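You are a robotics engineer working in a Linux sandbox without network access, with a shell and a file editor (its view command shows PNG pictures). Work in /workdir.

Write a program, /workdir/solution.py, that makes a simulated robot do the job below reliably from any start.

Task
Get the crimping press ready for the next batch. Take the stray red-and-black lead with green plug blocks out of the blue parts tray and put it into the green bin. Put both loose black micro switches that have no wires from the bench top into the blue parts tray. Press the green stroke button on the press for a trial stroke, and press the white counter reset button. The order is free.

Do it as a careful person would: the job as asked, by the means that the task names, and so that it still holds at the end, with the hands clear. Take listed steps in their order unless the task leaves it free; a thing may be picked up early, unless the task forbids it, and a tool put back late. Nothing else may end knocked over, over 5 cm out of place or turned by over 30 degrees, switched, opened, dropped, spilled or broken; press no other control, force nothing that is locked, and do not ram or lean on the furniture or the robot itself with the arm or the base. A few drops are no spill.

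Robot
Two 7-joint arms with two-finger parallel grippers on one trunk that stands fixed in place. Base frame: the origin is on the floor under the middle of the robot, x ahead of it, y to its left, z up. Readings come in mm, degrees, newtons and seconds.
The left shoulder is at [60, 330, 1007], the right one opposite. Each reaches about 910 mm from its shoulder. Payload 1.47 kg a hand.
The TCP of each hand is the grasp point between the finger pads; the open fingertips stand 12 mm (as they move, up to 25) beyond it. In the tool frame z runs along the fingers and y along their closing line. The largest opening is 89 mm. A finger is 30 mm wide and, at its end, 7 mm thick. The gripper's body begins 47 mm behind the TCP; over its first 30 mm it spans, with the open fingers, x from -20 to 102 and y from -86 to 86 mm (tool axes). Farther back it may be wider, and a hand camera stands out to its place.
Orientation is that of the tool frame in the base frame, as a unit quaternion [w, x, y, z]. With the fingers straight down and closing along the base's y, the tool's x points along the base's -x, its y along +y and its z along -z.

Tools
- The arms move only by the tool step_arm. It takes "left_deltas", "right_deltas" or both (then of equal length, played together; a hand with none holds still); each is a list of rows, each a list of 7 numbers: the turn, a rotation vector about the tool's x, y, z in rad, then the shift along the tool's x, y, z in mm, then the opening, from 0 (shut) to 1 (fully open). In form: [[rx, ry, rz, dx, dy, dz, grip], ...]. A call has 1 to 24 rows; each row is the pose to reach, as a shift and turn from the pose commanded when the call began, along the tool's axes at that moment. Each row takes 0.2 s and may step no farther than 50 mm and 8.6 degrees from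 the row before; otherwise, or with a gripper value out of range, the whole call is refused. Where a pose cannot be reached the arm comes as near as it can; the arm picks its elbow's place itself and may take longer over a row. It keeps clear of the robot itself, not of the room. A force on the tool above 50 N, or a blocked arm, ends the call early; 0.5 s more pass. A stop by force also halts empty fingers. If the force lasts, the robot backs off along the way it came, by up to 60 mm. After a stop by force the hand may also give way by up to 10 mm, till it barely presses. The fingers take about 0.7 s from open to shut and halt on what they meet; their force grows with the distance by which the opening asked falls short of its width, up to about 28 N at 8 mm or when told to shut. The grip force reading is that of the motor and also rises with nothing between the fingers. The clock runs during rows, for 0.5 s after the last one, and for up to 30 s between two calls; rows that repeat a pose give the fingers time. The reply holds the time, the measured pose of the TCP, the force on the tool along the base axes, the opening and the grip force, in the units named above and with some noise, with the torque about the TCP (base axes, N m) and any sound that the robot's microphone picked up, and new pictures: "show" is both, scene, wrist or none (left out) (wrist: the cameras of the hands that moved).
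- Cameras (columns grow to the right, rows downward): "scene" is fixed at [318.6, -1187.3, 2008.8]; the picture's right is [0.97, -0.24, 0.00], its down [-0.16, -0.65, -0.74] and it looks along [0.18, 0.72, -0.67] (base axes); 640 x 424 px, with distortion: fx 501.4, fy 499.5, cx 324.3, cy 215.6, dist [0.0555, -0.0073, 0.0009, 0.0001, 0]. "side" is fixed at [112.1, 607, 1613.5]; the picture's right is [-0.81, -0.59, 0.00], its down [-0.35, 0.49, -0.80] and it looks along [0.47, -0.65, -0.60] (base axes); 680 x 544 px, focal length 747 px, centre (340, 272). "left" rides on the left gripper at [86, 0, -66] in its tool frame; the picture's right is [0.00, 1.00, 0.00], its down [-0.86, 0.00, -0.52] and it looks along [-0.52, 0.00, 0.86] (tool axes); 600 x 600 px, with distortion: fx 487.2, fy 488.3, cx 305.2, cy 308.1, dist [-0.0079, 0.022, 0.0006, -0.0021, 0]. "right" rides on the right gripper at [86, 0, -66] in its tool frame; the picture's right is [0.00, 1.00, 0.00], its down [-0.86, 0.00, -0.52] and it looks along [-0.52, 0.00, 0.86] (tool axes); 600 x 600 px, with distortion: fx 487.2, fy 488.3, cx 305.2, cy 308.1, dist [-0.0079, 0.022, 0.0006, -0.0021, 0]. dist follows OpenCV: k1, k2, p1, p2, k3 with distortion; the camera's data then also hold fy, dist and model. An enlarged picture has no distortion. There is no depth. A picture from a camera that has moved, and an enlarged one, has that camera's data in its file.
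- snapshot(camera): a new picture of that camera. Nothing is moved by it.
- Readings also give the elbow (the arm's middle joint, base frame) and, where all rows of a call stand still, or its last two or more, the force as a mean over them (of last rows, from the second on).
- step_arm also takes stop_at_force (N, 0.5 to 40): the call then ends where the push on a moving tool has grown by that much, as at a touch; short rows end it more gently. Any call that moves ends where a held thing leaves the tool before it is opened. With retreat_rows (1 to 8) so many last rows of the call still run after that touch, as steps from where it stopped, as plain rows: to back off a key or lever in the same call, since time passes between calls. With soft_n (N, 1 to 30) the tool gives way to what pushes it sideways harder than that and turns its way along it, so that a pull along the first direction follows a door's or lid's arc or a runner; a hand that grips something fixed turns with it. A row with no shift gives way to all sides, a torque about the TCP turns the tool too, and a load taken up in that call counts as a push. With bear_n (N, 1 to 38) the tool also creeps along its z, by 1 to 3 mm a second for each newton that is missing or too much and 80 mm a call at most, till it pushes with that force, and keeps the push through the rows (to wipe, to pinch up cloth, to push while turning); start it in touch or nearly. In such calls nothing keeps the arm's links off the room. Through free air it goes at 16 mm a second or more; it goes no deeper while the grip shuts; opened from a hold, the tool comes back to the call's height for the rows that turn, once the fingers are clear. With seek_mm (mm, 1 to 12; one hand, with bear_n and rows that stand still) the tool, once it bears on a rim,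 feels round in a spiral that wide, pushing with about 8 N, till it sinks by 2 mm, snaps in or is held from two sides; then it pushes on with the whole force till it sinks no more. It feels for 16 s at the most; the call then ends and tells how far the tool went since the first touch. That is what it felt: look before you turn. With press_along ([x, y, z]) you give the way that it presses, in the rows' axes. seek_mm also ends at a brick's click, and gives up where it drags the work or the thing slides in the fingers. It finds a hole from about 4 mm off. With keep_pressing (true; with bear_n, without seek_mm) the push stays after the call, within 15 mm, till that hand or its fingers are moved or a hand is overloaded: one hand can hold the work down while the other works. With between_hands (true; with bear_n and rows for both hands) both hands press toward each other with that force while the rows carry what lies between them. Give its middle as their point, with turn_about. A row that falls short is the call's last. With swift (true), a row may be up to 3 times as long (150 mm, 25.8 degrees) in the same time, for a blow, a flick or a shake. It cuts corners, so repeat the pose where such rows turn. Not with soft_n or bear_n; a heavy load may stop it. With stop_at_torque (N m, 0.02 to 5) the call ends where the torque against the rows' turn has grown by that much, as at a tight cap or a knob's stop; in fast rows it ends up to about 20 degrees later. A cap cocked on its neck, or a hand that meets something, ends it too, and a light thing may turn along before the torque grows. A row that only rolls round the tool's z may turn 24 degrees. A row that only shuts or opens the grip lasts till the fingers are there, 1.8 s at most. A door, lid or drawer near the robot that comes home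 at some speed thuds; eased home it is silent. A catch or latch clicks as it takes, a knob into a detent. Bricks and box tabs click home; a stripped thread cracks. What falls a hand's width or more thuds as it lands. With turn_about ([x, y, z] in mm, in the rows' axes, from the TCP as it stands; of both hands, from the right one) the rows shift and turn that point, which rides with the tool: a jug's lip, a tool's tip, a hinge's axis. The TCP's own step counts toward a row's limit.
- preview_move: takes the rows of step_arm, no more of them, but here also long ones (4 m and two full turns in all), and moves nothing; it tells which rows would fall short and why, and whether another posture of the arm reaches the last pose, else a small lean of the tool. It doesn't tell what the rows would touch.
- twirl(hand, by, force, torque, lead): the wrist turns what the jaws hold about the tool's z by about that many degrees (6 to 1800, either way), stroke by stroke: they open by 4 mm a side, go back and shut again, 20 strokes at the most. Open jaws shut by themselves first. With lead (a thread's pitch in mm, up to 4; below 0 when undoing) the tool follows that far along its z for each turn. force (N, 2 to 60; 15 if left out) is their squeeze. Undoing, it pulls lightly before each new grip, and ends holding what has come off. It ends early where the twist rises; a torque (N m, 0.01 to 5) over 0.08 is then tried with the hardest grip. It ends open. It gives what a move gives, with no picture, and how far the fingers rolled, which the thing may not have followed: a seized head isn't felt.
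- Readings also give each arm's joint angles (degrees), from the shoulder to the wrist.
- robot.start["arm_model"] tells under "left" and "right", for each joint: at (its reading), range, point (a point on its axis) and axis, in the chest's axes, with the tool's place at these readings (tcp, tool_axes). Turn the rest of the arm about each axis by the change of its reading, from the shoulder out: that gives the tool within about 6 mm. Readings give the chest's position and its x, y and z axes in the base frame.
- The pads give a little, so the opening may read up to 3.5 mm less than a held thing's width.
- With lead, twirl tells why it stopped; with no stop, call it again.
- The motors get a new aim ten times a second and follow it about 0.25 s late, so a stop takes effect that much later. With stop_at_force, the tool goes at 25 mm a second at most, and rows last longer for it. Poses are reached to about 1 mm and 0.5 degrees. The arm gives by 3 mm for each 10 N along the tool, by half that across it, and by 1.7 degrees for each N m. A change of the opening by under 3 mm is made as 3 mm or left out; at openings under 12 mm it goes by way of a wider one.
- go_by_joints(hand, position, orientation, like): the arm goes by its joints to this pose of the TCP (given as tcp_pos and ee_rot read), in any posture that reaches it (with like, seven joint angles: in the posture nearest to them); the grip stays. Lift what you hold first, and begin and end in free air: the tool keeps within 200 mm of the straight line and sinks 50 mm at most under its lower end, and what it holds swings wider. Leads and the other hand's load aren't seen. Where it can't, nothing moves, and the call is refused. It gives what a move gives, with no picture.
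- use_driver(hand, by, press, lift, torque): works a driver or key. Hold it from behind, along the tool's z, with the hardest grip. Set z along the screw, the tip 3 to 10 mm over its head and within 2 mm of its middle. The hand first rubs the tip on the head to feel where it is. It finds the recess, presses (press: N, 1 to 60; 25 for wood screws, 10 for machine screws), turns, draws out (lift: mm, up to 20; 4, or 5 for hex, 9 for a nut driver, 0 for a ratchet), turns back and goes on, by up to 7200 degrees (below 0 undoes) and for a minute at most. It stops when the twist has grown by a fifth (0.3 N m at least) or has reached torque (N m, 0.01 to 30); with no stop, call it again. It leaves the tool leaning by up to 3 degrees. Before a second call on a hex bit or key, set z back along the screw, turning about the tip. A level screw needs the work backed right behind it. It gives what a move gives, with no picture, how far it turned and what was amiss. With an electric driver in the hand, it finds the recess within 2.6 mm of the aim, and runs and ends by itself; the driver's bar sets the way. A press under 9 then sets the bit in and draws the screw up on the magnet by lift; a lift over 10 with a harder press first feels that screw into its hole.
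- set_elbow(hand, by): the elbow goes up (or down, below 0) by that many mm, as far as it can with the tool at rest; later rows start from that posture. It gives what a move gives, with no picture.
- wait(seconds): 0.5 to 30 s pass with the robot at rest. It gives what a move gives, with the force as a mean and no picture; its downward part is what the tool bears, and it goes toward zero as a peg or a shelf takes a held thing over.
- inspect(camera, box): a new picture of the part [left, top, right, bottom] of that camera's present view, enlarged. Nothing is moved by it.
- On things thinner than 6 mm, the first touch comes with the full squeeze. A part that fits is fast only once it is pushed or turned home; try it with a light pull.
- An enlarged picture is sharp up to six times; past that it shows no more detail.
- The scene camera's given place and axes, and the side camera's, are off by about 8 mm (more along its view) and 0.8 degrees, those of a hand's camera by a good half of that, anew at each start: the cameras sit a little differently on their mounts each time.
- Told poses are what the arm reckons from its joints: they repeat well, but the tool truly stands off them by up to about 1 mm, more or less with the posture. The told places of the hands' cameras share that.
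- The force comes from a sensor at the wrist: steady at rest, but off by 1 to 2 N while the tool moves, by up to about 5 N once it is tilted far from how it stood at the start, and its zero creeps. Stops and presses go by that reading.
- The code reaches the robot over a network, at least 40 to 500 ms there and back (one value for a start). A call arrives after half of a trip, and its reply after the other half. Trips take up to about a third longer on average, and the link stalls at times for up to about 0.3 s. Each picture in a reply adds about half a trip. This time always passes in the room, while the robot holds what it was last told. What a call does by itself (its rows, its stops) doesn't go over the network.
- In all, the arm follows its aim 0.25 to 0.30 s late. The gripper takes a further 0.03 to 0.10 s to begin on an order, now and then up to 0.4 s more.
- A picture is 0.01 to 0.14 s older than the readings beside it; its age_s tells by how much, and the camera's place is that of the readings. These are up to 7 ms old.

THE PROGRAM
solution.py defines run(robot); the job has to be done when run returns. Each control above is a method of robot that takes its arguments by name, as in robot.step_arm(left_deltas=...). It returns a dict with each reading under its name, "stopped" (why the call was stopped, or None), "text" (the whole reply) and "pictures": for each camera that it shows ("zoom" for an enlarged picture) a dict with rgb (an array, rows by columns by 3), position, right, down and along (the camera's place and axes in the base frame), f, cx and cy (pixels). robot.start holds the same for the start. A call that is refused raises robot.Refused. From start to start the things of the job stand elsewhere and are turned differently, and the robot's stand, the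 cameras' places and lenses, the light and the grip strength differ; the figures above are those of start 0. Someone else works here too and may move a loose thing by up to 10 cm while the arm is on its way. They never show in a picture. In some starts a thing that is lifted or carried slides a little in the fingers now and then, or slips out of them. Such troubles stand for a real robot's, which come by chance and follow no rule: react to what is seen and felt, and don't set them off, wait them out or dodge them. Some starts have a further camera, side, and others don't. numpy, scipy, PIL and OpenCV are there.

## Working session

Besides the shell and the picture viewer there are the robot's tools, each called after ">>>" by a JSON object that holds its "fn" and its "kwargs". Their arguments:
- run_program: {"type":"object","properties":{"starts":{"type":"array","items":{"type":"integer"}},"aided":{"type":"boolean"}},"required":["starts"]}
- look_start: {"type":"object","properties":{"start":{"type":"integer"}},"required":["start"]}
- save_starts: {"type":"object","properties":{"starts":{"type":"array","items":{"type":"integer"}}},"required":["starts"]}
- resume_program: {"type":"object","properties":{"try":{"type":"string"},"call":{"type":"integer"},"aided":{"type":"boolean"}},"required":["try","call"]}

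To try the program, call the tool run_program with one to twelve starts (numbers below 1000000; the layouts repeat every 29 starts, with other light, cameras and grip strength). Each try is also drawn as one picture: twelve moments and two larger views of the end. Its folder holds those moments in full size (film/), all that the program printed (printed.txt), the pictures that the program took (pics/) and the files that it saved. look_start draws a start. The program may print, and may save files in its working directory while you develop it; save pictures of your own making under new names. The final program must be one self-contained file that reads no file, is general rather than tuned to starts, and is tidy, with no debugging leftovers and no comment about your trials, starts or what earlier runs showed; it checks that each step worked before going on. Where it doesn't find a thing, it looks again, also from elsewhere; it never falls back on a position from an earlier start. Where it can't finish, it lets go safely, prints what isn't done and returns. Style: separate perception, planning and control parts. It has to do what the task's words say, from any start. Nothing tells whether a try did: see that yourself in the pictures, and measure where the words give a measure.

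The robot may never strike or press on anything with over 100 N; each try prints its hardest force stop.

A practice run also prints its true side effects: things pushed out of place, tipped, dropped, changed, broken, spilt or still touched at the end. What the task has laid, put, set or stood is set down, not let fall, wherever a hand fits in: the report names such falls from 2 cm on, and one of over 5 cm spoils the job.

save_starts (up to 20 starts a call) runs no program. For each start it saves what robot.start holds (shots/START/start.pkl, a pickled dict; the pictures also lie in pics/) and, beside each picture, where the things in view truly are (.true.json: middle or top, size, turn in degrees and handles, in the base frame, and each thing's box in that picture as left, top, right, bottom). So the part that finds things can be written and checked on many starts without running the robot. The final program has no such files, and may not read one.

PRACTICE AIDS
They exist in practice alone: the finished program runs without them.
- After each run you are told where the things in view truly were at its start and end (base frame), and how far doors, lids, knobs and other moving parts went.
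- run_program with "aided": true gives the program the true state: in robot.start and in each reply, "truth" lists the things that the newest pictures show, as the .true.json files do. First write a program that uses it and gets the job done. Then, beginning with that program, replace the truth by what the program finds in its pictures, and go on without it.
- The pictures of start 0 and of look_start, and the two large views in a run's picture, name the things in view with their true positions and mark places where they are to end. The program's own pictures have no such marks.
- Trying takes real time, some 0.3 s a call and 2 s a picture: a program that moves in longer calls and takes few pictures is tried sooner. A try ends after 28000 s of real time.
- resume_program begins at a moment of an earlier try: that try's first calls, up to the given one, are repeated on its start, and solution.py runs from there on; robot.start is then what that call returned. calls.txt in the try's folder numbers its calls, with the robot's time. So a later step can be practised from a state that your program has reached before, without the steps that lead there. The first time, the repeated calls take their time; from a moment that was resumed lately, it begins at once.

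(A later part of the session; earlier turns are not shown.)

```bash
cd /workdir && cat src/40_press.py src/45_containers.py src/50_switches.py src/55_lead.py
```

```text
# ======================================================================================
# Perception: colours and the press's panel
# ======================================================================================

def purity(rgb, channel, blur=0.7):
    """By what share a colour channel exceeds both others."""
    smooth = cv2.GaussianBlur(rgb.astype(np.float32), (0, 0), blur)
    own = smooth[..., channel]
    return (own - np.delete(smooth, channel, axis=-1).max(-1)) / (own + 8)


def is_red(rgb):
    return purity(rgb, 0) > 0.36


def is_green(rgb):
    return purity(rgb, 1) > 0.31


def is_blue(rgb):
    return purity(rgb, 2) > 0.25


def is_plug(rgb):
    """The plug blocks are a yellower green than the bin."""
    red, green, blue = np.moveaxis(cv2.GaussianBlur(rgb.astype(np.float32), (0, 0), 0.7), -1, 0)
    return (green - red > 0.27 * green) & (red - blue > 0.15 * green) & (green > 60)


def averaged(image, region):
    """The mean of an image over a region around each of its cells."""
    kernel = region.astype(np.float32) / region.sum()
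    return cv2.filter2D(image.astype(np.float32), -1, kernel, borderType=cv2.BORDER_CONSTANT)


def blobs(mask, least_area):
    """The connected parts of a mask as (centre, area, own mask), the largest first."""
    _, labels, stats, centres = cv2.connectedComponentsWithStats(mask.astype(np.uint8))
    areas = stats[:, cv2.CC_STAT_AREA]
    return [(centres[k], areas[k], labels == k) for k in np.argsort(-areas) if k and areas[k] >= least_area]


def hand_mask(view, pose, opening, margin=9):
    """Where the hand's own fingers hide the picture."""
    mask = np.max([filled_hull(view.rgb.shape[:2], view.project(corners(box) @ pose.axes.T + pose.position))
                   for box in finger_boxes(opening)], axis=0)
    return cv2.dilate(mask, np.ones((2 * margin + 1, 2 * margin + 1), np.uint8)) > 0


def controls_in(view):
    """Rough places of the green stroke button and the white reset button, or None.

    The stroke button is the round green thing that has the red power knob level with it,
    the right distance to its left. The reset button is the bright disc between the two."""
    grey = cv2.cvtColor(view.rgb, cv2.COLOR_RGB2GRAY).astype(np.float32)
    reds = blobs(is_red(view.rgb), 100)
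    for centre, area, mask in blobs(purity(view.rgb, 1) > 0.17, 120):
        radius = cv2.minEnclosingCircle(cv2.findNonZero(mask.astype(np.uint8)))[1]
        if area < 0.65 * np.pi * radius ** 2:
            continue
        ray = view.rays(centre)
        stroke = view.origin + ray * view.focal[0] * STROKE_DIAMETER / (2 * radius) / (ray @ view.axes[:, 2])
        for red_centre, red_area, _ in reds:
            red_ray = view.rays(red_centre)
            line = view.origin + red_ray * (stroke[0] - view.origin[0]) / red_ray[0] - stroke
            if abs(line[1] - KNOB_DISTANCE) > 28 or abs(line[2]) > 10 or not 0.7 < red_area / area < 3.0:
                continue
            scale = line[1] / KNOB_DISTANCE
            across, up = np.meshgrid(np.arange(-22, 22.1, 0.5), np.arange(-16, 16.1, 0.5))
            patch = stroke + line / 2 + scale * np.stack([0 * up, across, up], -1)
            radii = np.hypot(*np.mgrid[-10:10.1:0.5, -10:10.1:0.5])
            disc = (radii < RESET_DIAMETER / 2).astype(np.float32)
            match = cv2.matchTemplate(view.sample(grey, patch), disc, cv2.TM_CCOEFF_NORMED)
            _, best, _, (column, row) = cv2.minMaxLoc(match)
            if best > 0.55:
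                return stroke, patch[row + 20, column + 20]
    return None


@dataclass
class Panel:
    press: Placement
    stroke: np.ndarray
    reset: np.ndarray


def locate_panel(views):
    """The panel, from the views that show both buttons, or None."""
    seen = [(view, *found) for view in views if (found := controls_in(view)) is not None]
    if len(seen) < 2:
        return None
    cameras, strokes, resets = zip(*seen)
    (stroke, miss_stroke), (reset, miss_reset) = triangulate(cameras, strokes), triangulate(cameras, resets)
    if max(miss_stroke, miss_reset) > 5 or abs(np.linalg.norm(reset - stroke) - KNOB_DISTANCE / 2) > 6:
        return None
    yaw = yaw_of(reset - stroke) - yaw_of([-RESET_PROUD, KNOB_DISTANCE / 2])
    return Panel(Placement(stroke, yaw), stroke, reset + RESET_PROUD * heading(yaw))


def counter_digits(view, panel):
    """The counter's glowing digits as an image of fixed size, or None where none are seen."""
    (y0, y1), (z0, z1) = COUNTER_WINDOW
    y, z = np.meshgrid(np.arange(y1 + 8, y0 - 8, -0.25), np.arange(z1 + 8, z0 - 8, -0.25))
    patch = view.sample(view.rgb, panel.press.to_base(np.stack([0 * y + 4, y, z], -1))).astype(np.float32)
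    glow = np.maximum(patch[..., 0] - patch[..., 2], 0)
    lit = glow > max(50.0, 0.5 * glow.max())
    if lit.sum() < 400:
        return None
    left, top, width, height = cv2.boundingRect(lit.astype(np.uint8))
    digits = cv2.resize(glow[top:top + height, left:left + width] / glow.max(), (96, 32))
    return cv2.GaussianBlur(digits, (0, 0), 1.0)


def likeness(image, part):
    """How well `part`, less its border, matches `image` somewhere."""
    return cv2.matchTemplate(image, part[2:-2, 3:-3], cv2.TM_CCOEFF_NORMED).max()


def counter_changed(before, after):
    return before is not None and after is not None and likeness(before[:, -26:], after[:, -26:]) < 0.75


def counter_is_zero(digits):
    """All four digits look alike, and are hollow."""
    if digits is None:
        return False
    hollow = digits[12:20, 9:13].mean() < 0.5 * digits[12:20, :22].max()
    return hollow and all(likeness(digits[:, k:k + 28], digits[:, :24]) > 0.8 for k in (22, 46, 68))


# ======================================================================================
# Perception: bench, tray and bin
# ======================================================================================

def bench_level(points, expected):
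    """The bench's height: the lowest dense layer among triangulated details."""
    heights = points[np.abs(points[:, 2] - expected) < 25, 2]
    if len(heights) < 25:
        return None
    layer = heights[np.abs(heights - np.median(heights)) < 9]
    return float(np.percentile(layer, 17))


def fit_container(view, model, mask, level):
    """The placement at which a container's outline fits a blob of its colour, as
    (placement, share of the outline that was seen and fits), or None.

    Blob and model are compared by how far they extend in each direction of the picture.
    Directions in which the picture's border or the fingers cut the blob are left out."""
    cut = cv2.dilate(np.pad(view.hidden[2:-2, 2:-2], 2, constant_values=True).astype(np.uint8), np.ones((5, 5)))
    hull = cv2.convexHull(cv2.findNonZero(mask.astype(np.uint8)))[:, 0]
    angles = np.linspace(0, 2 * np.pi, 72, endpoint=False)
    directions = np.array([np.cos(angles), np.sin(angles)])
    outermost = hull[np.argmax(hull @ directions, axis=0)]
    extent = np.max(hull @ directions, axis=0) + 0.5
    whole = cut[outermost[:, 1], outermost[:, 0]] == 0
    if whole.sum() < 18:
        return None
    outline = model.outline

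    def misfit(guess):
        pixels = view.project(Placement(at_height(guess, level), guess[2] / 100).to_base(outline))
        beyond = np.max(pixels @ directions, axis=0) - extent
        return np.where(whole, beyond, np.minimum(beyond, 0))

    middle = view.on_level(hull.mean(0), level + model.height / 2)
    fits = [optimize.least_squares(misfit, [middle[0], middle[1], 100 * yaw], loss="soft_l1", max_nfev=40)
            for yaw in rad([0, 45, 90, 135])]
    best = min(fits, key=lambda fit: fit.cost)
    best = optimize.least_squares(misfit, best.x, loss="cauchy", f_scale=1.5)
    fitting = whole & (np.abs(best.fun) < 4)
    if fitting.sum() < 0.75 * whole.sum() or best.fun.min() < -25:
        return None
    return Placement(at_height(best.x, level), best.x[2] / 100), fitting.mean()


def colour_mask(view, model):
    mask = is_blue(view.rgb) if model is TRAY else is_green(view.rgb) & ~is_plug(view.rgb)
    return cv2.morphologyEx((mask & ~view.hidden).astype(np.uint8), cv2.MORPH_OPEN, np.ones((3, 3), np.uint8))


def find_container(views, model, level):
    """The tray's or the bin's placement, from the views that agree with the fullest one, or None."""
    fits = []
    for view in views:
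        joined = cv2.morphologyEx(colour_mask(view, model), cv2.MORPH_CLOSE, np.ones((7, 7), np.uint8))
        fits += [fit for _, _, blob in blobs(joined, 4000)[:3]
                 if (fit := fit_container(view, model, blob, level)) is not None and fit[1] > 0.38]
    if not fits:
        return None
    best, _ = max(fits, key=lambda fit: fit[1])
    offsets = np.array([[*(other.origin - best.origin), 50 * wrap(2 * (other.yaw - best.yaw))] for other, _ in fits])
    weights = [share ** 2 for _, share in fits] * (np.linalg.norm(offsets, axis=1) < 12)
    offset = np.average(offsets, axis=0, weights=weights)
    return Placement(best.origin + offset[:3], best.yaw + offset[3] / 100)


def silhouette(view, model, placement, margin):
    """Where a container that is wider by `margin` would hide the picture."""
    outline = model.outline + margin * np.sign(model.outline) * [1, 1, 0]
    return filled_hull(view.rgb.shape[:2], view.project(placement.to_base(outline))) > 0


def is_still_there(view, model, placement):
    """Whether a container's colour ends where it should, as far as a close view shows its rim."""
    mask = colour_mask(view, model)
    deep, inner, outer, far = (silhouette(view, model, placement, margin) for margin in (-11, -5, 6, 14))
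    rim, beside = mask[inner & ~deep & ~view.hidden], mask[far & ~outer & ~view.hidden]
    return rim.sum() >= 0.55 * rim.size - 200 and beside.sum() <= 0.1 * beside.size + 200


@dataclass
class Cell:
    """What is known of the bench: the press, the bench's height and the containers."""
    press: Placement
    level: float
    places: dict = field(default_factory=dict)

    @property
    def bench(self):
        return Placement(at_height(self.press.origin, self.level), self.press.yaw)

    @property
    def obstacles(self):
        return [(self.press, PRESS_BOXES)] + [(placement, model.walls) for model, placement in self.places.items()]

    def holder(self, point):
        """The container that a point lies over, or None."""
        return next((model for model, placement in self.places.items() if model.holds(placement, point)), None)

    def resting_place(self, view, pixel, height):
        """Where a thing is that is seen at a pixel and rests `height` over the bench or a container's floor."""
        for model in self.places:
            point = view.on_level(pixel, self.level + model.floor + height)
            if self.holder(point) is model:
                return point
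        return view.on_level(pixel, self.level + height)

    def is_near_work(self, points, margin=150.0):
        local = self.bench.to_local(points)[..., :2]
        return np.all((local > WORK_AREA[0] - [0, margin]) & (local < WORK_AREA[1] + margin), axis=-1)


# ======================================================================================
# Perception: micro switches
# ======================================================================================

FINE_PITCH = 0.4


def edge_field(rgb, pitch):
    """The edges of an image as two channels: the cosine and sine of twice their direction,
    scaled by how sharp they are. Grey against green counts as much as dark against bright."""
    logs = np.log(rgb.astype(np.float32) + 15)
    tint = logs[..., 1] - (logs[..., 0] + logs[..., 2]) / 2
    doubled, energy = 0, 0.16 ** 2
    for channel, gain, blur in ((logs.mean(-1), 1.0, 0.6), (tint, 2.2, 1.0)):
        smooth = cv2.GaussianBlur(channel, (0, 0), blur)
        dx, dy = (cv2.Sobel(smooth, cv2.CV_32F, *order, scale=gain / (8 * pitch)) for order in ((1, 0), (0, 1)))
        doubled, energy = doubled + np.dstack([dx * dx - dy * dy, 2 * dx * dy]), energy + dx * dx + dy * dy
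    return doubled / energy[..., None]


def correlation(edges, model):
    """How well a model's edges fit at each place. The model is first balanced over the
    directions, so that a bundle of parallel wires scores nothing."""
    strength = np.linalg.norm(model, axis=-1, keepdims=True)
    balanced = model - strength * model.sum((0, 1)) / strength.sum()
    return cv2.matchTemplate(edges, balanced, cv2.TM_CCORR) / np.sum(balanced * model)


@lru_cache(maxsize=None)
def switch_faces():
    """The model's faces as (corners, normal, brightness, holes)."""
    faces = []
    angles = np.linspace(0, 2 * np.pi, 12, endpoint=False)
    ring = HOLE_RADIUS * np.column_stack([np.cos(angles), np.sin(angles), 0 * angles])
    for (middle, size, yaw, brightness), axis, side in product(SWITCH_PARTS, range(3), (1, -1)):
        square = np.roll([(side, 1, 1), (side, 1, -1), (side, -1, -1), (side, -1, 1)], axis, axis=1)
        outline = Placement(np.array(middle), yaw).to_base(square * np.array(size) / 2)
        holes = [ring + [*hole, outline[0, 2]] for hole in SWITCH_HOLES if size is SWITCH_BODY and axis == 2]
        faces.append((outline, side * turned_about_z(yaw)[:, axis], brightness, holes))
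    return faces


def drawn_switch(axes, sight):
    """The edges of a switch with the given axes, as laid out on a level plan through its middle
    from the direction `sight`."""
    fine, half = 3, int(SWITCH_RADIUS / FINE_PITCH)
    image = np.full((fine * (2 * half + 1),) * 2 + (3,), (85, 110, 85), np.uint8)
    flatten = axes.T @ np.array([[1.0, 0.0], [0.0, 1.0], -sight[:2] / sight[2]]) * fine / FINE_PITCH
    toward = sight @ axes

    def fill(outline, brightness):
        cells = np.round(16 * (outline @ flatten + (len(image) - 1) / 2)).astype(np.int32)
        cv2.fillConvexPoly(image, cells, (brightness,) * 3, shift=4)

    facing = [face for face in switch_faces() if face[1] @ toward > 0]
    for outline, normal, brightness, holes in sorted(facing, key=lambda face: np.max(face[0] @ axes[2])):
        fill(outline, brightness * (0.4 + 0.6 * abs(normal @ axes[2])))
        for hole in holes:
            fill(hole, 10)
    return edge_field(cv2.resize(image, None, fx=1 / fine, fy=1 / fine, interpolation=cv2.INTER_AREA), FINE_PITCH)


@dataclass
class Switch:
    centre: np.ndarray
    axes: np.ndarray
    likeness: float
    wiring: float = 1.0

    @property
    def is_loose(self):
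        return self.likeness > 0.46 and self.wiring < 0.45

    @property
    def points(self):
        return np.vstack([face[0] for face in switch_faces()]) @ self.axes.T + self.centre


def resting_height(axes):
    return np.abs(axes[2]) @ SWITCH_BODY / 2


def match_switches(view, spot, reach, poses):
    """For each of the model's poses, its best match within `reach` of a spot on the bench."""
    fields = {}
    for axes in poses:
        height = round(resting_height(axes), 1)
        if height not in fields:
            plan = Plan(spot + height * UP, reach + SWITCH_RADIUS, FINE_PITCH)
            fields[height] = plan, edge_field(view.laid_out(plan), FINE_PITCH) * view.sees(plan.points)[..., None]
        plan, edges = fields[height]
        model = drawn_switch(axes, unit(view.origin - plan.centre))
        scores = correlation(edges, model)
        _, best, _, cell = cv2.minMaxLoc(scores)
        yield Switch(plan.to_base(np.add(cell, len(model) // 2)), axes, best)


def wiring(view, switch):
    """How plainly a wire runs on from the sleeve that shows the least of one: 0 to 1."""
    along, across = np.meshgrid(np.arange(-2.0, 9.0, FINE_PITCH), np.arange(-4.0, 4.1, FINE_PITCH))
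    outward = -switch.axes[:, 0]
    sideways = unit(np.cross(outward, view.origin - switch.centre))
    traces = []
    for tip in SLEEVE_TIPS @ switch.axes.T + switch.centre:
        points = tip + along[..., None] * outward + across[..., None] * sideways
        lengthwise = -edge_field(view.smoothly_sampled(points, FINE_PITCH), FINE_PITCH)[..., 0]
        lengthwise[view.sees(points) == 0] = 1.0
        fan = (np.abs(across) < 1.5 + 0.3 * along) * np.maximum(lengthwise, 0)
        traces.append(fan.max(0)[(along[0] > 1.5) & (along[0] < 5.5)].mean())
    return float(min(traces))


def switches_near(view, spot, reach, rests=SWITCH_RESTS):
    """The switches that a close view shows around a spot on the bench, the plainest first."""
    poses = [turned_about_z(yaw) @ rest for rest in rests for yaw in rad(np.arange(0, 360, 6))]
    found = []
    for rough in sorted(match_switches(view, spot, reach, poses), key=lambda match: -match.likeness):
        if rough.likeness > 0.33 and all(np.linalg.norm((rough.centre - other.centre)[:2]) > 11 for other in found):
            turns = [turned_about_z(yaw) @ rough.axes for yaw in rad(np.arange(-6, 7, 2))]
            switch = max(match_switches(view, at_height(rough.centre, spot[2]), 2.0, turns), key=lambda match: match.likeness)
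            found.append(replace(switch, wiring=wiring(view, switch)))
    return found


def confirmed(view, switch, level):
    """The same switch as another view shows it, or None if it is gone, turned or wired after all."""
    turns = [turned_about_z(yaw) @ switch.axes for yaw in rad(np.arange(-8, 9, 2))]
    again = max(match_switches(view, at_height(switch.centre, level), 6.0, turns), key=lambda match: match.likeness)
    return again if again.likeness > 0.42 and wiring(view, again) < 0.65 else None


def busy_spots(views, cell):
    """Spots on the bench where every view shows edges of many directions, as on a switch.
    Those that lie alone and have no colour come first."""
    plan = Plan(cell.bench.to_base([*np.mean(WORK_AREA, axis=0), 3.0]), 400, 1.0)
    disc = plan.disc(21)
    busy, colour, count = np.full(plan.points.shape[:2], np.inf, np.float32), 0, 0
    for view in views:
        covered = np.any([silhouette(view, *container, 3.0) for container in cell.places.items()], axis=0)
        seen = view.sees(plan.points) * (view.sample(covered.astype(np.uint8), plan.points) == 0)
        rgb = view.laid_out(plan)
        edges = edge_field(rgb, 0.6) * seen[..., None]
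        mixed = averaged(np.linalg.norm(edges, axis=-1), disc) - np.linalg.norm(averaged(edges, disc), axis=-1)
        whole = averaged(seen, disc) > 0.9
        busy, count = np.where(whole, np.minimum(busy, mixed), busy), count + whole
        colour = np.maximum(colour, averaged((is_red(rgb) | is_plug(rgb)) * seen, disc))
    busy = cv2.GaussianBlur(np.nan_to_num(busy, posinf=0.0), (0, 0), 2.0)
    peaks = (busy > 0.08) & (busy >= cv2.dilate(busy, plan.disc(21))) & cell.is_near_work(plan.points, 0.0)
    doubt = (averaged(busy, plan.disc(71)) + 0.03) / (busy + 1e-3) + 10 * colour + 0.15 * (count < 2)
    return list(plan.points[peaks][np.argsort(doubt[peaks])] - 3 * UP)


class Clutter:
    """What lies on the bench around a switch: wires count a little, other switches a lot."""

    def __init__(self, view, switch, level):
        self.plan = plan = Plan(at_height(switch.centre, level + 3), 55, FINE_PITCH)
        shape = plan.points.shape[:2]
        own = filled_hull(shape, plan.to_cells(view.on_level(view.project(switch.points), plan.centre[2])))
        edges = np.linalg.norm(edge_field(view.laid_out(plan), FINE_PITCH), axis=-1)
        self.wires = edges * view.sees(plan.points) * (cv2.dilate(own, plan.disc(3)) == 0)
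        solid = np.zeros(shape, np.uint8)
        for other in switches_near(view, at_height(switch.centre, level), 38, SWITCH_RESTS[:2]):
            if np.linalg.norm((other.centre - switch.centre)[:2]) > 12 and other.likeness > 0.38:
                for part in np.split(other.points, len(SWITCH_PARTS)):
                    solid |= filled_hull(shape, plan.to_cells(part))
        self.solid = np.clip(1 - ndimage.distance_transform_edt(1 - solid) * FINE_PITCH / 4, 0, 1) * solid.max()

    def cost(self, points):
        columns, rows = np.clip(np.round(self.plan.to_cells(points)), 0, 2 * self.plan.middle).astype(int).T
        return 10 * self.wires[rows, columns].mean() + 9 * self.solid[rows, columns].max()


# ======================================================================================
# Perception: the lead
# ======================================================================================

@dataclass
class Lead:
    """A lead, placed by the ferrite in its middle, whose axis is the model's x."""
    ferrite: Placement
    likeness: float
    outline: np.ndarray          # points of its red wire and plugs


def ferrite_scores(edges, red, pitch, yaw):
    """How much each cell of a plan looks like the middle of a ferrite that lies along `yaw`:
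    edges along the axis between two end faces, and red wire at both ends."""
    along, across, _ = np.moveaxis(Plan(np.zeros(3), 24, pitch).points @ turned_about_z(yaw), -1, 0)
    past_end, across = np.abs(along) - FERRITE_LENGTH / 2, np.abs(across)
    lengthwise = -(edges @ np.float32([np.cos(2 * yaw), np.sin(2 * yaw)]))
    ends = [averaged(red, (side * along > 0) & (np.abs(past_end - 3) < 3) & (across < 6)) for side in (1, -1)]
    return np.minimum(np.minimum(*ends) / 0.22, 1) * (
        averaged(lengthwise, (past_end < -2) & (across < FERRITE_RADIUS + 1.5))
        - 0.4 * averaged(lengthwise, (np.abs(past_end) < 1.5) & (across < FERRITE_RADIUS))
        - 0.6 * averaged(red, (past_end < -2) & (across < 4)))


def lead_outline(view, ferrite):
    """Points of the red wire and the green plugs that hang together with a ferrite."""
    plan = Plan(ferrite, 120, 1.0)
    rgb = view.laid_out(plan)
    coloured = (is_red(rgb) | is_plug(rgb)) & (view.sees(plan.points) > 0)
    _, labels = cv2.connectedComponents(cv2.dilate(coloured.astype(np.uint8), plan.disc(34)))
    return np.vstack([ferrite, plan.points[coloured & (labels == labels[plan.middle, plan.middle])][::5]])


def leads_near(view, centre, reach):
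    """The leads whose ferrites lie around `centre` and at its height."""
    plan = Plan(centre, reach + 24, 0.8)
    rgb, seen = view.laid_out(plan), view.sees(plan.points)
    edges, red = edge_field(rgb, 0.6) * seen[..., None], is_red(rgb) * seen
    best = np.max([ferrite_scores(edges, red, plan.pitch, yaw) for yaw in rad(np.arange(0, 180, 6))], axis=0)
    peaks = (best > 0.42) & (best >= cv2.dilate(best, plan.disc(40)))
    grain = averaged(edges, plan.disc(15))
    return [Lead(Placement(point, yaw_of(-direction) / 2), score, lead_outline(view, point))
            for point, direction, score in zip(plan.points[peaks], grain[peaks], best[peaks])]


def leads_in(view, cell):
    """All leads in a picture, the plainest first."""
    leads = []
    for pixel, _, _ in blobs(cv2.dilate((is_red(view.rgb) & ~view.hidden).astype(np.uint8), np.ones((15, 15))), 700):
        centre = cell.resting_place(view, pixel, FERRITE_RADIUS)
        if cell.is_near_work(centre):
            leads += leads_near(view, centre, 70)
    return sorted(leads, key=lambda lead: -lead.likeness)
```

```bash
cd /workdir && cat src/70_planning.py src/75_grasps.py src/80_control.py
```

```text
# ======================================================================================
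# Planning
# ======================================================================================

@lru_cache(maxsize=None)
def hand_points(opening):
    """Points all over the hand's surface, in the tool frame."""
    points = []
    for box in finger_boxes(opening) + HAND_BODY:
        axes = [np.linspace(a, b, int(abs(b - a) / 10) + 2) for a, b in np.transpose(box)]
        grid = np.stack(np.meshgrid(*axes), -1).reshape(-1, 3)
        points.append(grid[np.any(np.isclose(grid, box[0]) | np.isclose(grid, box[1]), axis=1)])
    return np.vstack(points)


def distance_to(obstacles, points):
    """From each point to the nearest obstacle; obstacles are (placement, boxes) pairs."""
    nearest = np.full(len(points), np.inf)
    for placement, boxes in obstacles:
        local = placement.to_local(points)
        for box in boxes:
            outside = np.abs(local - box.mean(0)) - np.abs(box[1] - box[0]) / 2
            signed = np.linalg.norm(np.maximum(outside, 0), axis=1) + np.minimum(outside.max(1), 0)
            nearest = np.minimum(nearest, signed)
    return nearest


@dataclass
class Reach:
    """What one arm can get to. Its wrist rolls to either side of `rest_roll`, which is
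    counted from the line between the shoulder and the tool."""
    shoulder: np.ndarray
    rest_roll: float

    def bearing(self, position):
        return yaw_of(position - self.shoulder)

    def roll(self, pose):
        return wrap(pose.yaw - self.bearing(pose.position) - self.rest_roll)

    def wrist(self, pose):
        along = pose.axes[:, 2]
        behind = pose.position - WRIST_BEHIND_TOOL * along
        home = self.shoulder - behind
        return behind + WRIST_OFFSET * unit(home - (home @ along) * along)

    def stretches_to(self, pose, slack=0.0):
        return np.linalg.norm(self.wrist(pose) - self.shoulder) < WRIST_REACH + slack

    def allows(self, pose):
        return abs(self.roll(pose)) < ROLL_LIMIT and self.stretches_to(pose)

    def between(self, start, goal, stride, turn=rad(7.0)):
        """Evenly spaced poses up to `goal`, which roll the way that the wrist can."""
        swing = self.roll(goal) - self.roll(start) + self.bearing(goal.position) - self.bearing(start.position)
        shift, tilt = goal.position - start.position, goal.lean - start.lean
        count = max(1, int(np.ceil(max(np.linalg.norm(shift) / stride, (abs(swing) + np.linalg.norm(tilt)) / turn))))
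        return [Pose(start.position + share * shift, start.yaw + share * swing, start.lean + share * tilt)
                for share in np.arange(1, count + 1) / count]


NO_LOAD = np.zeros((0, 3))


class Planner:
    """Finds routes and viewpoints for one arm among obstacles."""

    def __init__(self, reach, obstacles):
        self.reach, self.obstacles = reach, obstacles

    def clearance(self, pose, opening, load=NO_LOAD):
        """Of the hand, the wrist and a load given as points in the tool frame."""
        points = np.vstack([hand_points(int(np.ceil(opening))), load]) @ pose.axes.T + pose.position
        wrist = self.reach.wrist(pose)
        forearm = np.array([wrist, wrist + 100 * unit(self.reach.shoulder + 200 * UP - wrist)])
        return min(distance_to(self.obstacles, points).min(), distance_to(self.obstacles, forearm).min() - 65)

    def is_free(self, poses, opening, margin, load=NO_LOAD):
        path = [pose for start, goal in zip(poses, poses[1:]) for pose in self.reach.between(start, goal, 20, rad(10))]
        return (all(self.reach.stretches_to(pose, slack=3.0) for pose in path)
                and all(self.clearance(pose, opening, load) >= margin for pose in path))

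    def within_reach(self, pose):
        """The pose drawn toward the shoulder, as little as the arm needs."""
        inward = -heading(self.reach.bearing(pose.position))
        while not self.reach.stretches_to(pose) and np.linalg.norm((pose.position - self.reach.shoulder)[:2]) > 300:
            pose = pose.shifted(10 * inward)
        return pose

    def route(self, start, goal, opening, load=NO_LOAD):
        """Poses that lead from `start` to `goal`: straight, else raised, else drawn in as well."""
        margin = min(25.0, self.clearance(start, opening, load) - 2, self.clearance(goal, opening, load) - 2)
        if self.is_free([start, goal], opening, margin, load):
            return [goal]
        top = max(start.position[2], goal.position[2])
        for draw_in, rise in product((0, 40, 100, 180), (0, 40, 80, 140)):
            via = [self.within_reach(replace(pose, position=at_height(pose.position, top + rise)
                                             - draw_in * heading(self.reach.bearing(pose.position))))
                   for pose in (start, goal)]
            if self.is_free([start, *via, goal], opening, margin, load):
                return [*via, goal]
        return None

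    def has_sight(self, camera, target):
        """Whether nothing stands between a camera and the things around a target."""
        line = target + np.linspace(0.06, 0.6, 14)[:, None] * (camera - target)
        return distance_to(self.obstacles, line).min() > 18

    def viewpoint(self, target, yaw, tilt, distance):
        """A free pose whose camera looks at `target` from about the given side, tilt and distance."""
        outward, options = heading(self.reach.bearing(target)), []
        for turn, nod, stretch, scale in product(rad([0, 20, -20, 40, -40, 70, -70, 110, -110, 160]), rad([0, -12]),
                                                 rad([0, 8, 16, 24]), (1.0, 0.88, 0.76)):
            lean = (CAMERA_SQUINT - tilt - nod) * heading(yaw + turn) + stretch * outward
            pose = viewing(target, yaw + turn, lean, distance * scale)
            if self.reach.allows(pose):
                blocked = not self.has_sight(pose.position + pose.axes @ CAMERA_ON_TOOL, target)
                options.append((abs(turn) + 2 * abs(nod) + 2 * stretch + 2 * (1 - scale) + 3 * blocked, pose))
        return cheapest(options, lambda pose: self.clearance(pose, FULL_OPENING) > 35)


def cheapest(options, is_possible):
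    """The possible one of (cost, choice) pairs that costs least, or None."""
    return next((choice for _, choice in sorted(options, key=lambda option: option[0]) if is_possible(choice)), None)


def viewing(target, yaw, lean, distance):
    """The pose whose camera has `target` in the middle of its picture."""
    pose = Pose(target, yaw, lean)
    sight = np.array([-np.sin(CAMERA_SQUINT), 0.0, np.cos(CAMERA_SQUINT)])
    return pose.shifted(-pose.axes @ (distance * sight + CAMERA_ON_TOOL))


HOVER = 60.0                         # how far back the hand takes its last look before a grasp


@dataclass
class Grasp:
    """The pose at which the fingertips touch down, their opening, and the thing's width."""
    pose: Pose
    opening: float
    width: float


def touching_down(pose, opening, z):
    """The pose moved along the fingers until their lowest corner is at height `z`."""
    axes = pose.axes
    reach = np.abs(axes[2, :2]) @ [FINGER_HALF_WIDTH, opening / 2 + FINGER_THICKNESS]
    lowest = pose.position[2] + tip_length(opening) * axes[2, 2] - reach
    return pose.backed((lowest - z) / axes[2, 2])


def bite(grasp, point):
    """How far the fingertips reach past a point."""
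    return tip_length(grasp.opening) - (point - grasp.pose.position) @ grasp.pose.axes[:, 2]


def can_approach(planner, grasp, margin):
    poses = [grasp.pose.backed(distance) for distance in (0.0, HOVER / 2, HOVER)]
    return (all(planner.reach.allows(pose) for pose in poses)
            and all(planner.clearance(pose, grasp.opening) > margin for pose in poses))


def leaning(yaw, pitch, roll):
    return pitch * heading(yaw) + roll * heading(yaw + np.pi / 2)


def plan_lead_grasp(planner, lead):
    """Across the ferrite, as upright as reach and walls allow."""
    centre, options = lead.ferrite.origin, []
    for flip, pitch, roll in product((0.0, np.pi), rad(np.arange(-24, 25, 4)), rad(np.arange(-26, 27, 2))):
        yaw = lead.ferrite.yaw + flip
        pose = Pose(centre, yaw, leaning(yaw, pitch, roll))
        pose = pose.shifted(np.clip(20 * pitch, -4, 4) * pose.axes[:, 0])
        grasp = Grasp(touching_down(pose, 27.0, centre[2] - FERRITE_RADIUS), 27.0, 2 * FERRITE_RADIUS + 2)
        options.append((0.3 * abs(planner.reach.roll(pose)) - bite(grasp, centre), grasp))
    grasps = (cheapest(options, lambda grasp: can_approach(planner, grasp, margin)) for margin in (10.0, 1.0))
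    return next(filter(None, grasps), None)


def plan_switch_grasp(planner, switch, clutter, level, failed):
    """On two faces of the body if there is room for that. Grasps like the `failed` ones cost more."""
    lever_yaw, points, options = yaw_of(switch.axes[:, 0]), switch.points, []
    for turn, gap, slide in product(rad(np.arange(0, 360, 15)), (6.0, 3.5), (0.0, 5.0, -5.0, 10.0, -10.0)):
        yaw = lever_yaw + turn
        along, across = heading(yaw), heading(yaw + np.pi / 2)
        spread = (points - switch.centre) @ across
        opening = np.ptp(spread) + 2 * gap
        middle = switch.centre + (spread.max() + spread.min()) / 2 * across + slide * along
        x, y = np.meshgrid(np.linspace(-1, 1, 17) * FINGER_HALF_WIDTH, np.arange(-gap + 1, FINGER_THICKNESS + 0.1, 1.5))
        y = y + opening / 2
        swept = middle + np.outer([x, x], along) + np.outer([y, -y], across)
        cost = (4 * abs(np.sin(turn)) + 4 * abs(np.sin(2 * turn)) + 0.4 * (6 - gap) + 0.015 * slide ** 2
                + clutter.cost(swept) + 0.3 * abs(planner.reach.roll(Pose(middle, yaw)))
                + 4 * sum(abs(np.sin(yaw - other.pose.yaw)) < 0.2 for other in failed))
        for pitch, roll in product(rad([0, 8, -8, 16, -16, 24, -24]), rad([0, 5, -5])):
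            grasp = Grasp(touching_down(Pose(middle, yaw, leaning(yaw, pitch, roll)), opening, level), opening, np.ptp(spread))
            depth = bite(grasp, switch.centre)
            if depth > -0.7:
                options.append((cost - 0.8 * min(depth, 3.3) + 3 * abs(pitch) + 3 * abs(roll), grasp))
    grasps = (cheapest(options, lambda grasp: can_approach(planner, grasp, margin)) for margin in (8.0, 3.0))
    return next(filter(None, grasps), None)


def as_load(lead, pose):
    """A lead's points in the tool frame, both as it lies and with its ends drooping."""
    droop = np.sum((lead.outline - lead.ferrite.origin) ** 2, axis=1) / 300
    return (np.vstack([lead.outline, lead.outline - np.outer(droop, UP)]) - pose.position) @ pose.axes


def plan_into_bin(planner, cell, opening, load):
    """The pose on the bin's floor that leaves the hand and the lead the most room."""
    placement, options = cell.places[BIN], []
    for flip, turn, pitch, x, y in product((0.0, np.pi), rad(np.arange(-18, 19, 6)), rad([0, 6, -6, 12, -12]),
                                           (0, 8, -8, 16, -16), (0, 2, -2)):
        yaw = placement.yaw + flip + turn
        pose = Pose(placement.to_base([x, y, BIN.floor]), yaw, leaning(yaw, pitch, 0.0))
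        pose = touching_down(pose, opening, cell.level + BIN.floor)
        if planner.reach.allows(pose) and planner.reach.allows(pose.shifted(OVER_BIN * UP)):
            room = np.array(BIN.inside) - np.abs(placement.to_local(load @ pose.axes.T + pose.position)[:, :2])
            hand = planner.clearance(pose, opening)
            options.append((-2 * min(hand, 12.0) - min(room.min(), 12.0) + 8 * abs(pitch)
                            + 0.3 * abs(planner.reach.roll(pose)), (pose, hand)))
    found = cheapest(options, lambda option: option[1] > 2.0)
    return found and found[0]


OVER_BIN, OVER_TRAY = BIN.height + 55.0, TRAY.height - TRAY.floor + 24.0


def plan_into_tray(planner, cell, start, opening, taken):
    """The nearest pose on the heap that is well inside the tray and off the `taken` points."""
    placement, options = cell.places[TRAY], []
    for x, y, turn, lean in product(np.linspace(-110, 110, 7), np.linspace(-60, 60, 4),
                                    rad([0, 45, -45, 90, -90]), rad([0, 8, 16, 24])):
        spot = placement.to_base([x, y, TRAY.floor])
        if all(np.linalg.norm((spot - point)[:2]) > 50 for point in taken):
            pose = Pose(spot, start.yaw + turn, lean * heading(planner.reach.bearing(spot)))
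            options.append((np.linalg.norm(spot - start.position) + 60 * abs(turn) + 500 * lean,
                            touching_down(pose, opening, spot[2])))
    return cheapest(options, lambda pose: planner.reach.allows(pose.shifted(OVER_TRAY * UP))
                    and planner.clearance(pose, opening) > 15)


# ======================================================================================
# Control
# ======================================================================================

class Arm:
    """One arm: straight and guarded moves, its gripper and its camera."""

    def __init__(self, robot, side, rest_roll):
        self.robot, self.side = robot, side
        start = robot.start
        shoulder = np.array(start["arm_model"][side]["point"][0]) @ np.array(start["chest axes"])
        self.reach = Reach(shoulder + start["chest position"], rest_roll)
        self.mount = np.zeros(6)
        self.opening = FULL_OPENING
        self._read(start)

    def _read(self, reply):
        axes = Rotation.from_quat(np.roll(reply[f"{self.side}_ee_rot"], -1)).as_matrix()
        self.pose = Pose.from_axes(reply[f"{self.side}_tcp_pos"], axes)
        self.width = reply[f"{self.side}_gripper_width"]
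        self.force = np.array(reply[f"{self.side}_contact_force"])
        self.stopped = reply["stopped"]
        self.heard = str(reply.get("heard", ""))

    def _play(self, poses, **options):
        axes, grip = self.pose.axes, self.opening / FULL_OPENING
        rows = [[*Rotation.from_matrix(axes.T @ pose.axes).as_rotvec(),
                 *((pose.position - self.pose.position) @ axes), grip] for pose in poses]
        self._read(self.robot.step_arm(**{f"{self.side}_deltas": np.array(rows).tolist()}, **options))

    def miss(self, pose):
        turn = Rotation.from_matrix(self.pose.axes.T @ pose.axes).magnitude()
        return max(np.linalg.norm(pose.position - self.pose.position), 100 * turn)

    def move(self, goal, stride=45.0, tolerance=6.0):
        """Go straight to a pose. False if the move was stopped or fell short."""
        for _ in range(3):
            while len(poses := self.reach.between(self.pose, goal, stride)) > 22:
                self._play(poses[:22])
                if self.stopped or self.miss(poses[21]) > 25:
                    return False
            self._play(poses)
            if self.stopped or self.miss(goal) <= tolerance:
                break
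        return not self.stopped and self.miss(goal) < 6.0

    def feel(self, goal, force, stride=2.0):
        """Go slowly toward a pose. True if something was met on the way, or a load was lost."""
        poses = self.reach.between(self.pose, goal, stride)
        for first in range(0, len(poses), 24):
            self._play(poses[first:first + 24], stop_at_force=force)
            if self.stopped:
                return True
        return False

    def touch(self, goal, rise, stride=1.2):
        """Feel toward a pose, then ease off until the tool is `rise` clear of what it met."""
        way, unloaded = unit(goal.position - self.pose.position), self.force
        if self.feel(goal, 2.5, stride):
            self.nudge(-way * (rise + GIVE * max((unloaded - self.force) @ way, 0.0)))

    @property
    def is_empty(self):
        return self.width < 3.0

    def nudge(self, shift):
        """Shift the aim by a little, whatever holds the tool back, and let the force settle."""
        self._play([self.pose.shifted(shift)] * 3)

    def set_opening(self, opening):
        self.opening = float(np.clip(opening, 0.0, FULL_OPENING))
        self._play([self.pose] * 3)

    def look(self):
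        picture = self.robot.snapshot(camera=self.side)["pictures"][self.side]
        view = View(picture, self.mount)
        view.hidden = hand_mask(view, self.pose, self.width)
        return view

    def zoom(self, view, point, half_width):
        """An enlarged picture around a point. `view` must have been taken from the present pose."""
        half = view.focal[0] * half_width / ((point - view.origin) @ view.axes[:, 2])
        half = int(np.clip(half, 50, view.size.min() / 2))
        centre = np.clip(np.round(view.project(point)), half, view.size - half).astype(int)
        box = [*(centre - half).tolist(), *(centre + half).tolist()]
        close = View(self.robot.inspect(camera=self.side, box=box)["pictures"]["zoom"], self.mount)
        close.hidden = hand_mask(close, self.pose, self.width, margin=20)
        return close
```

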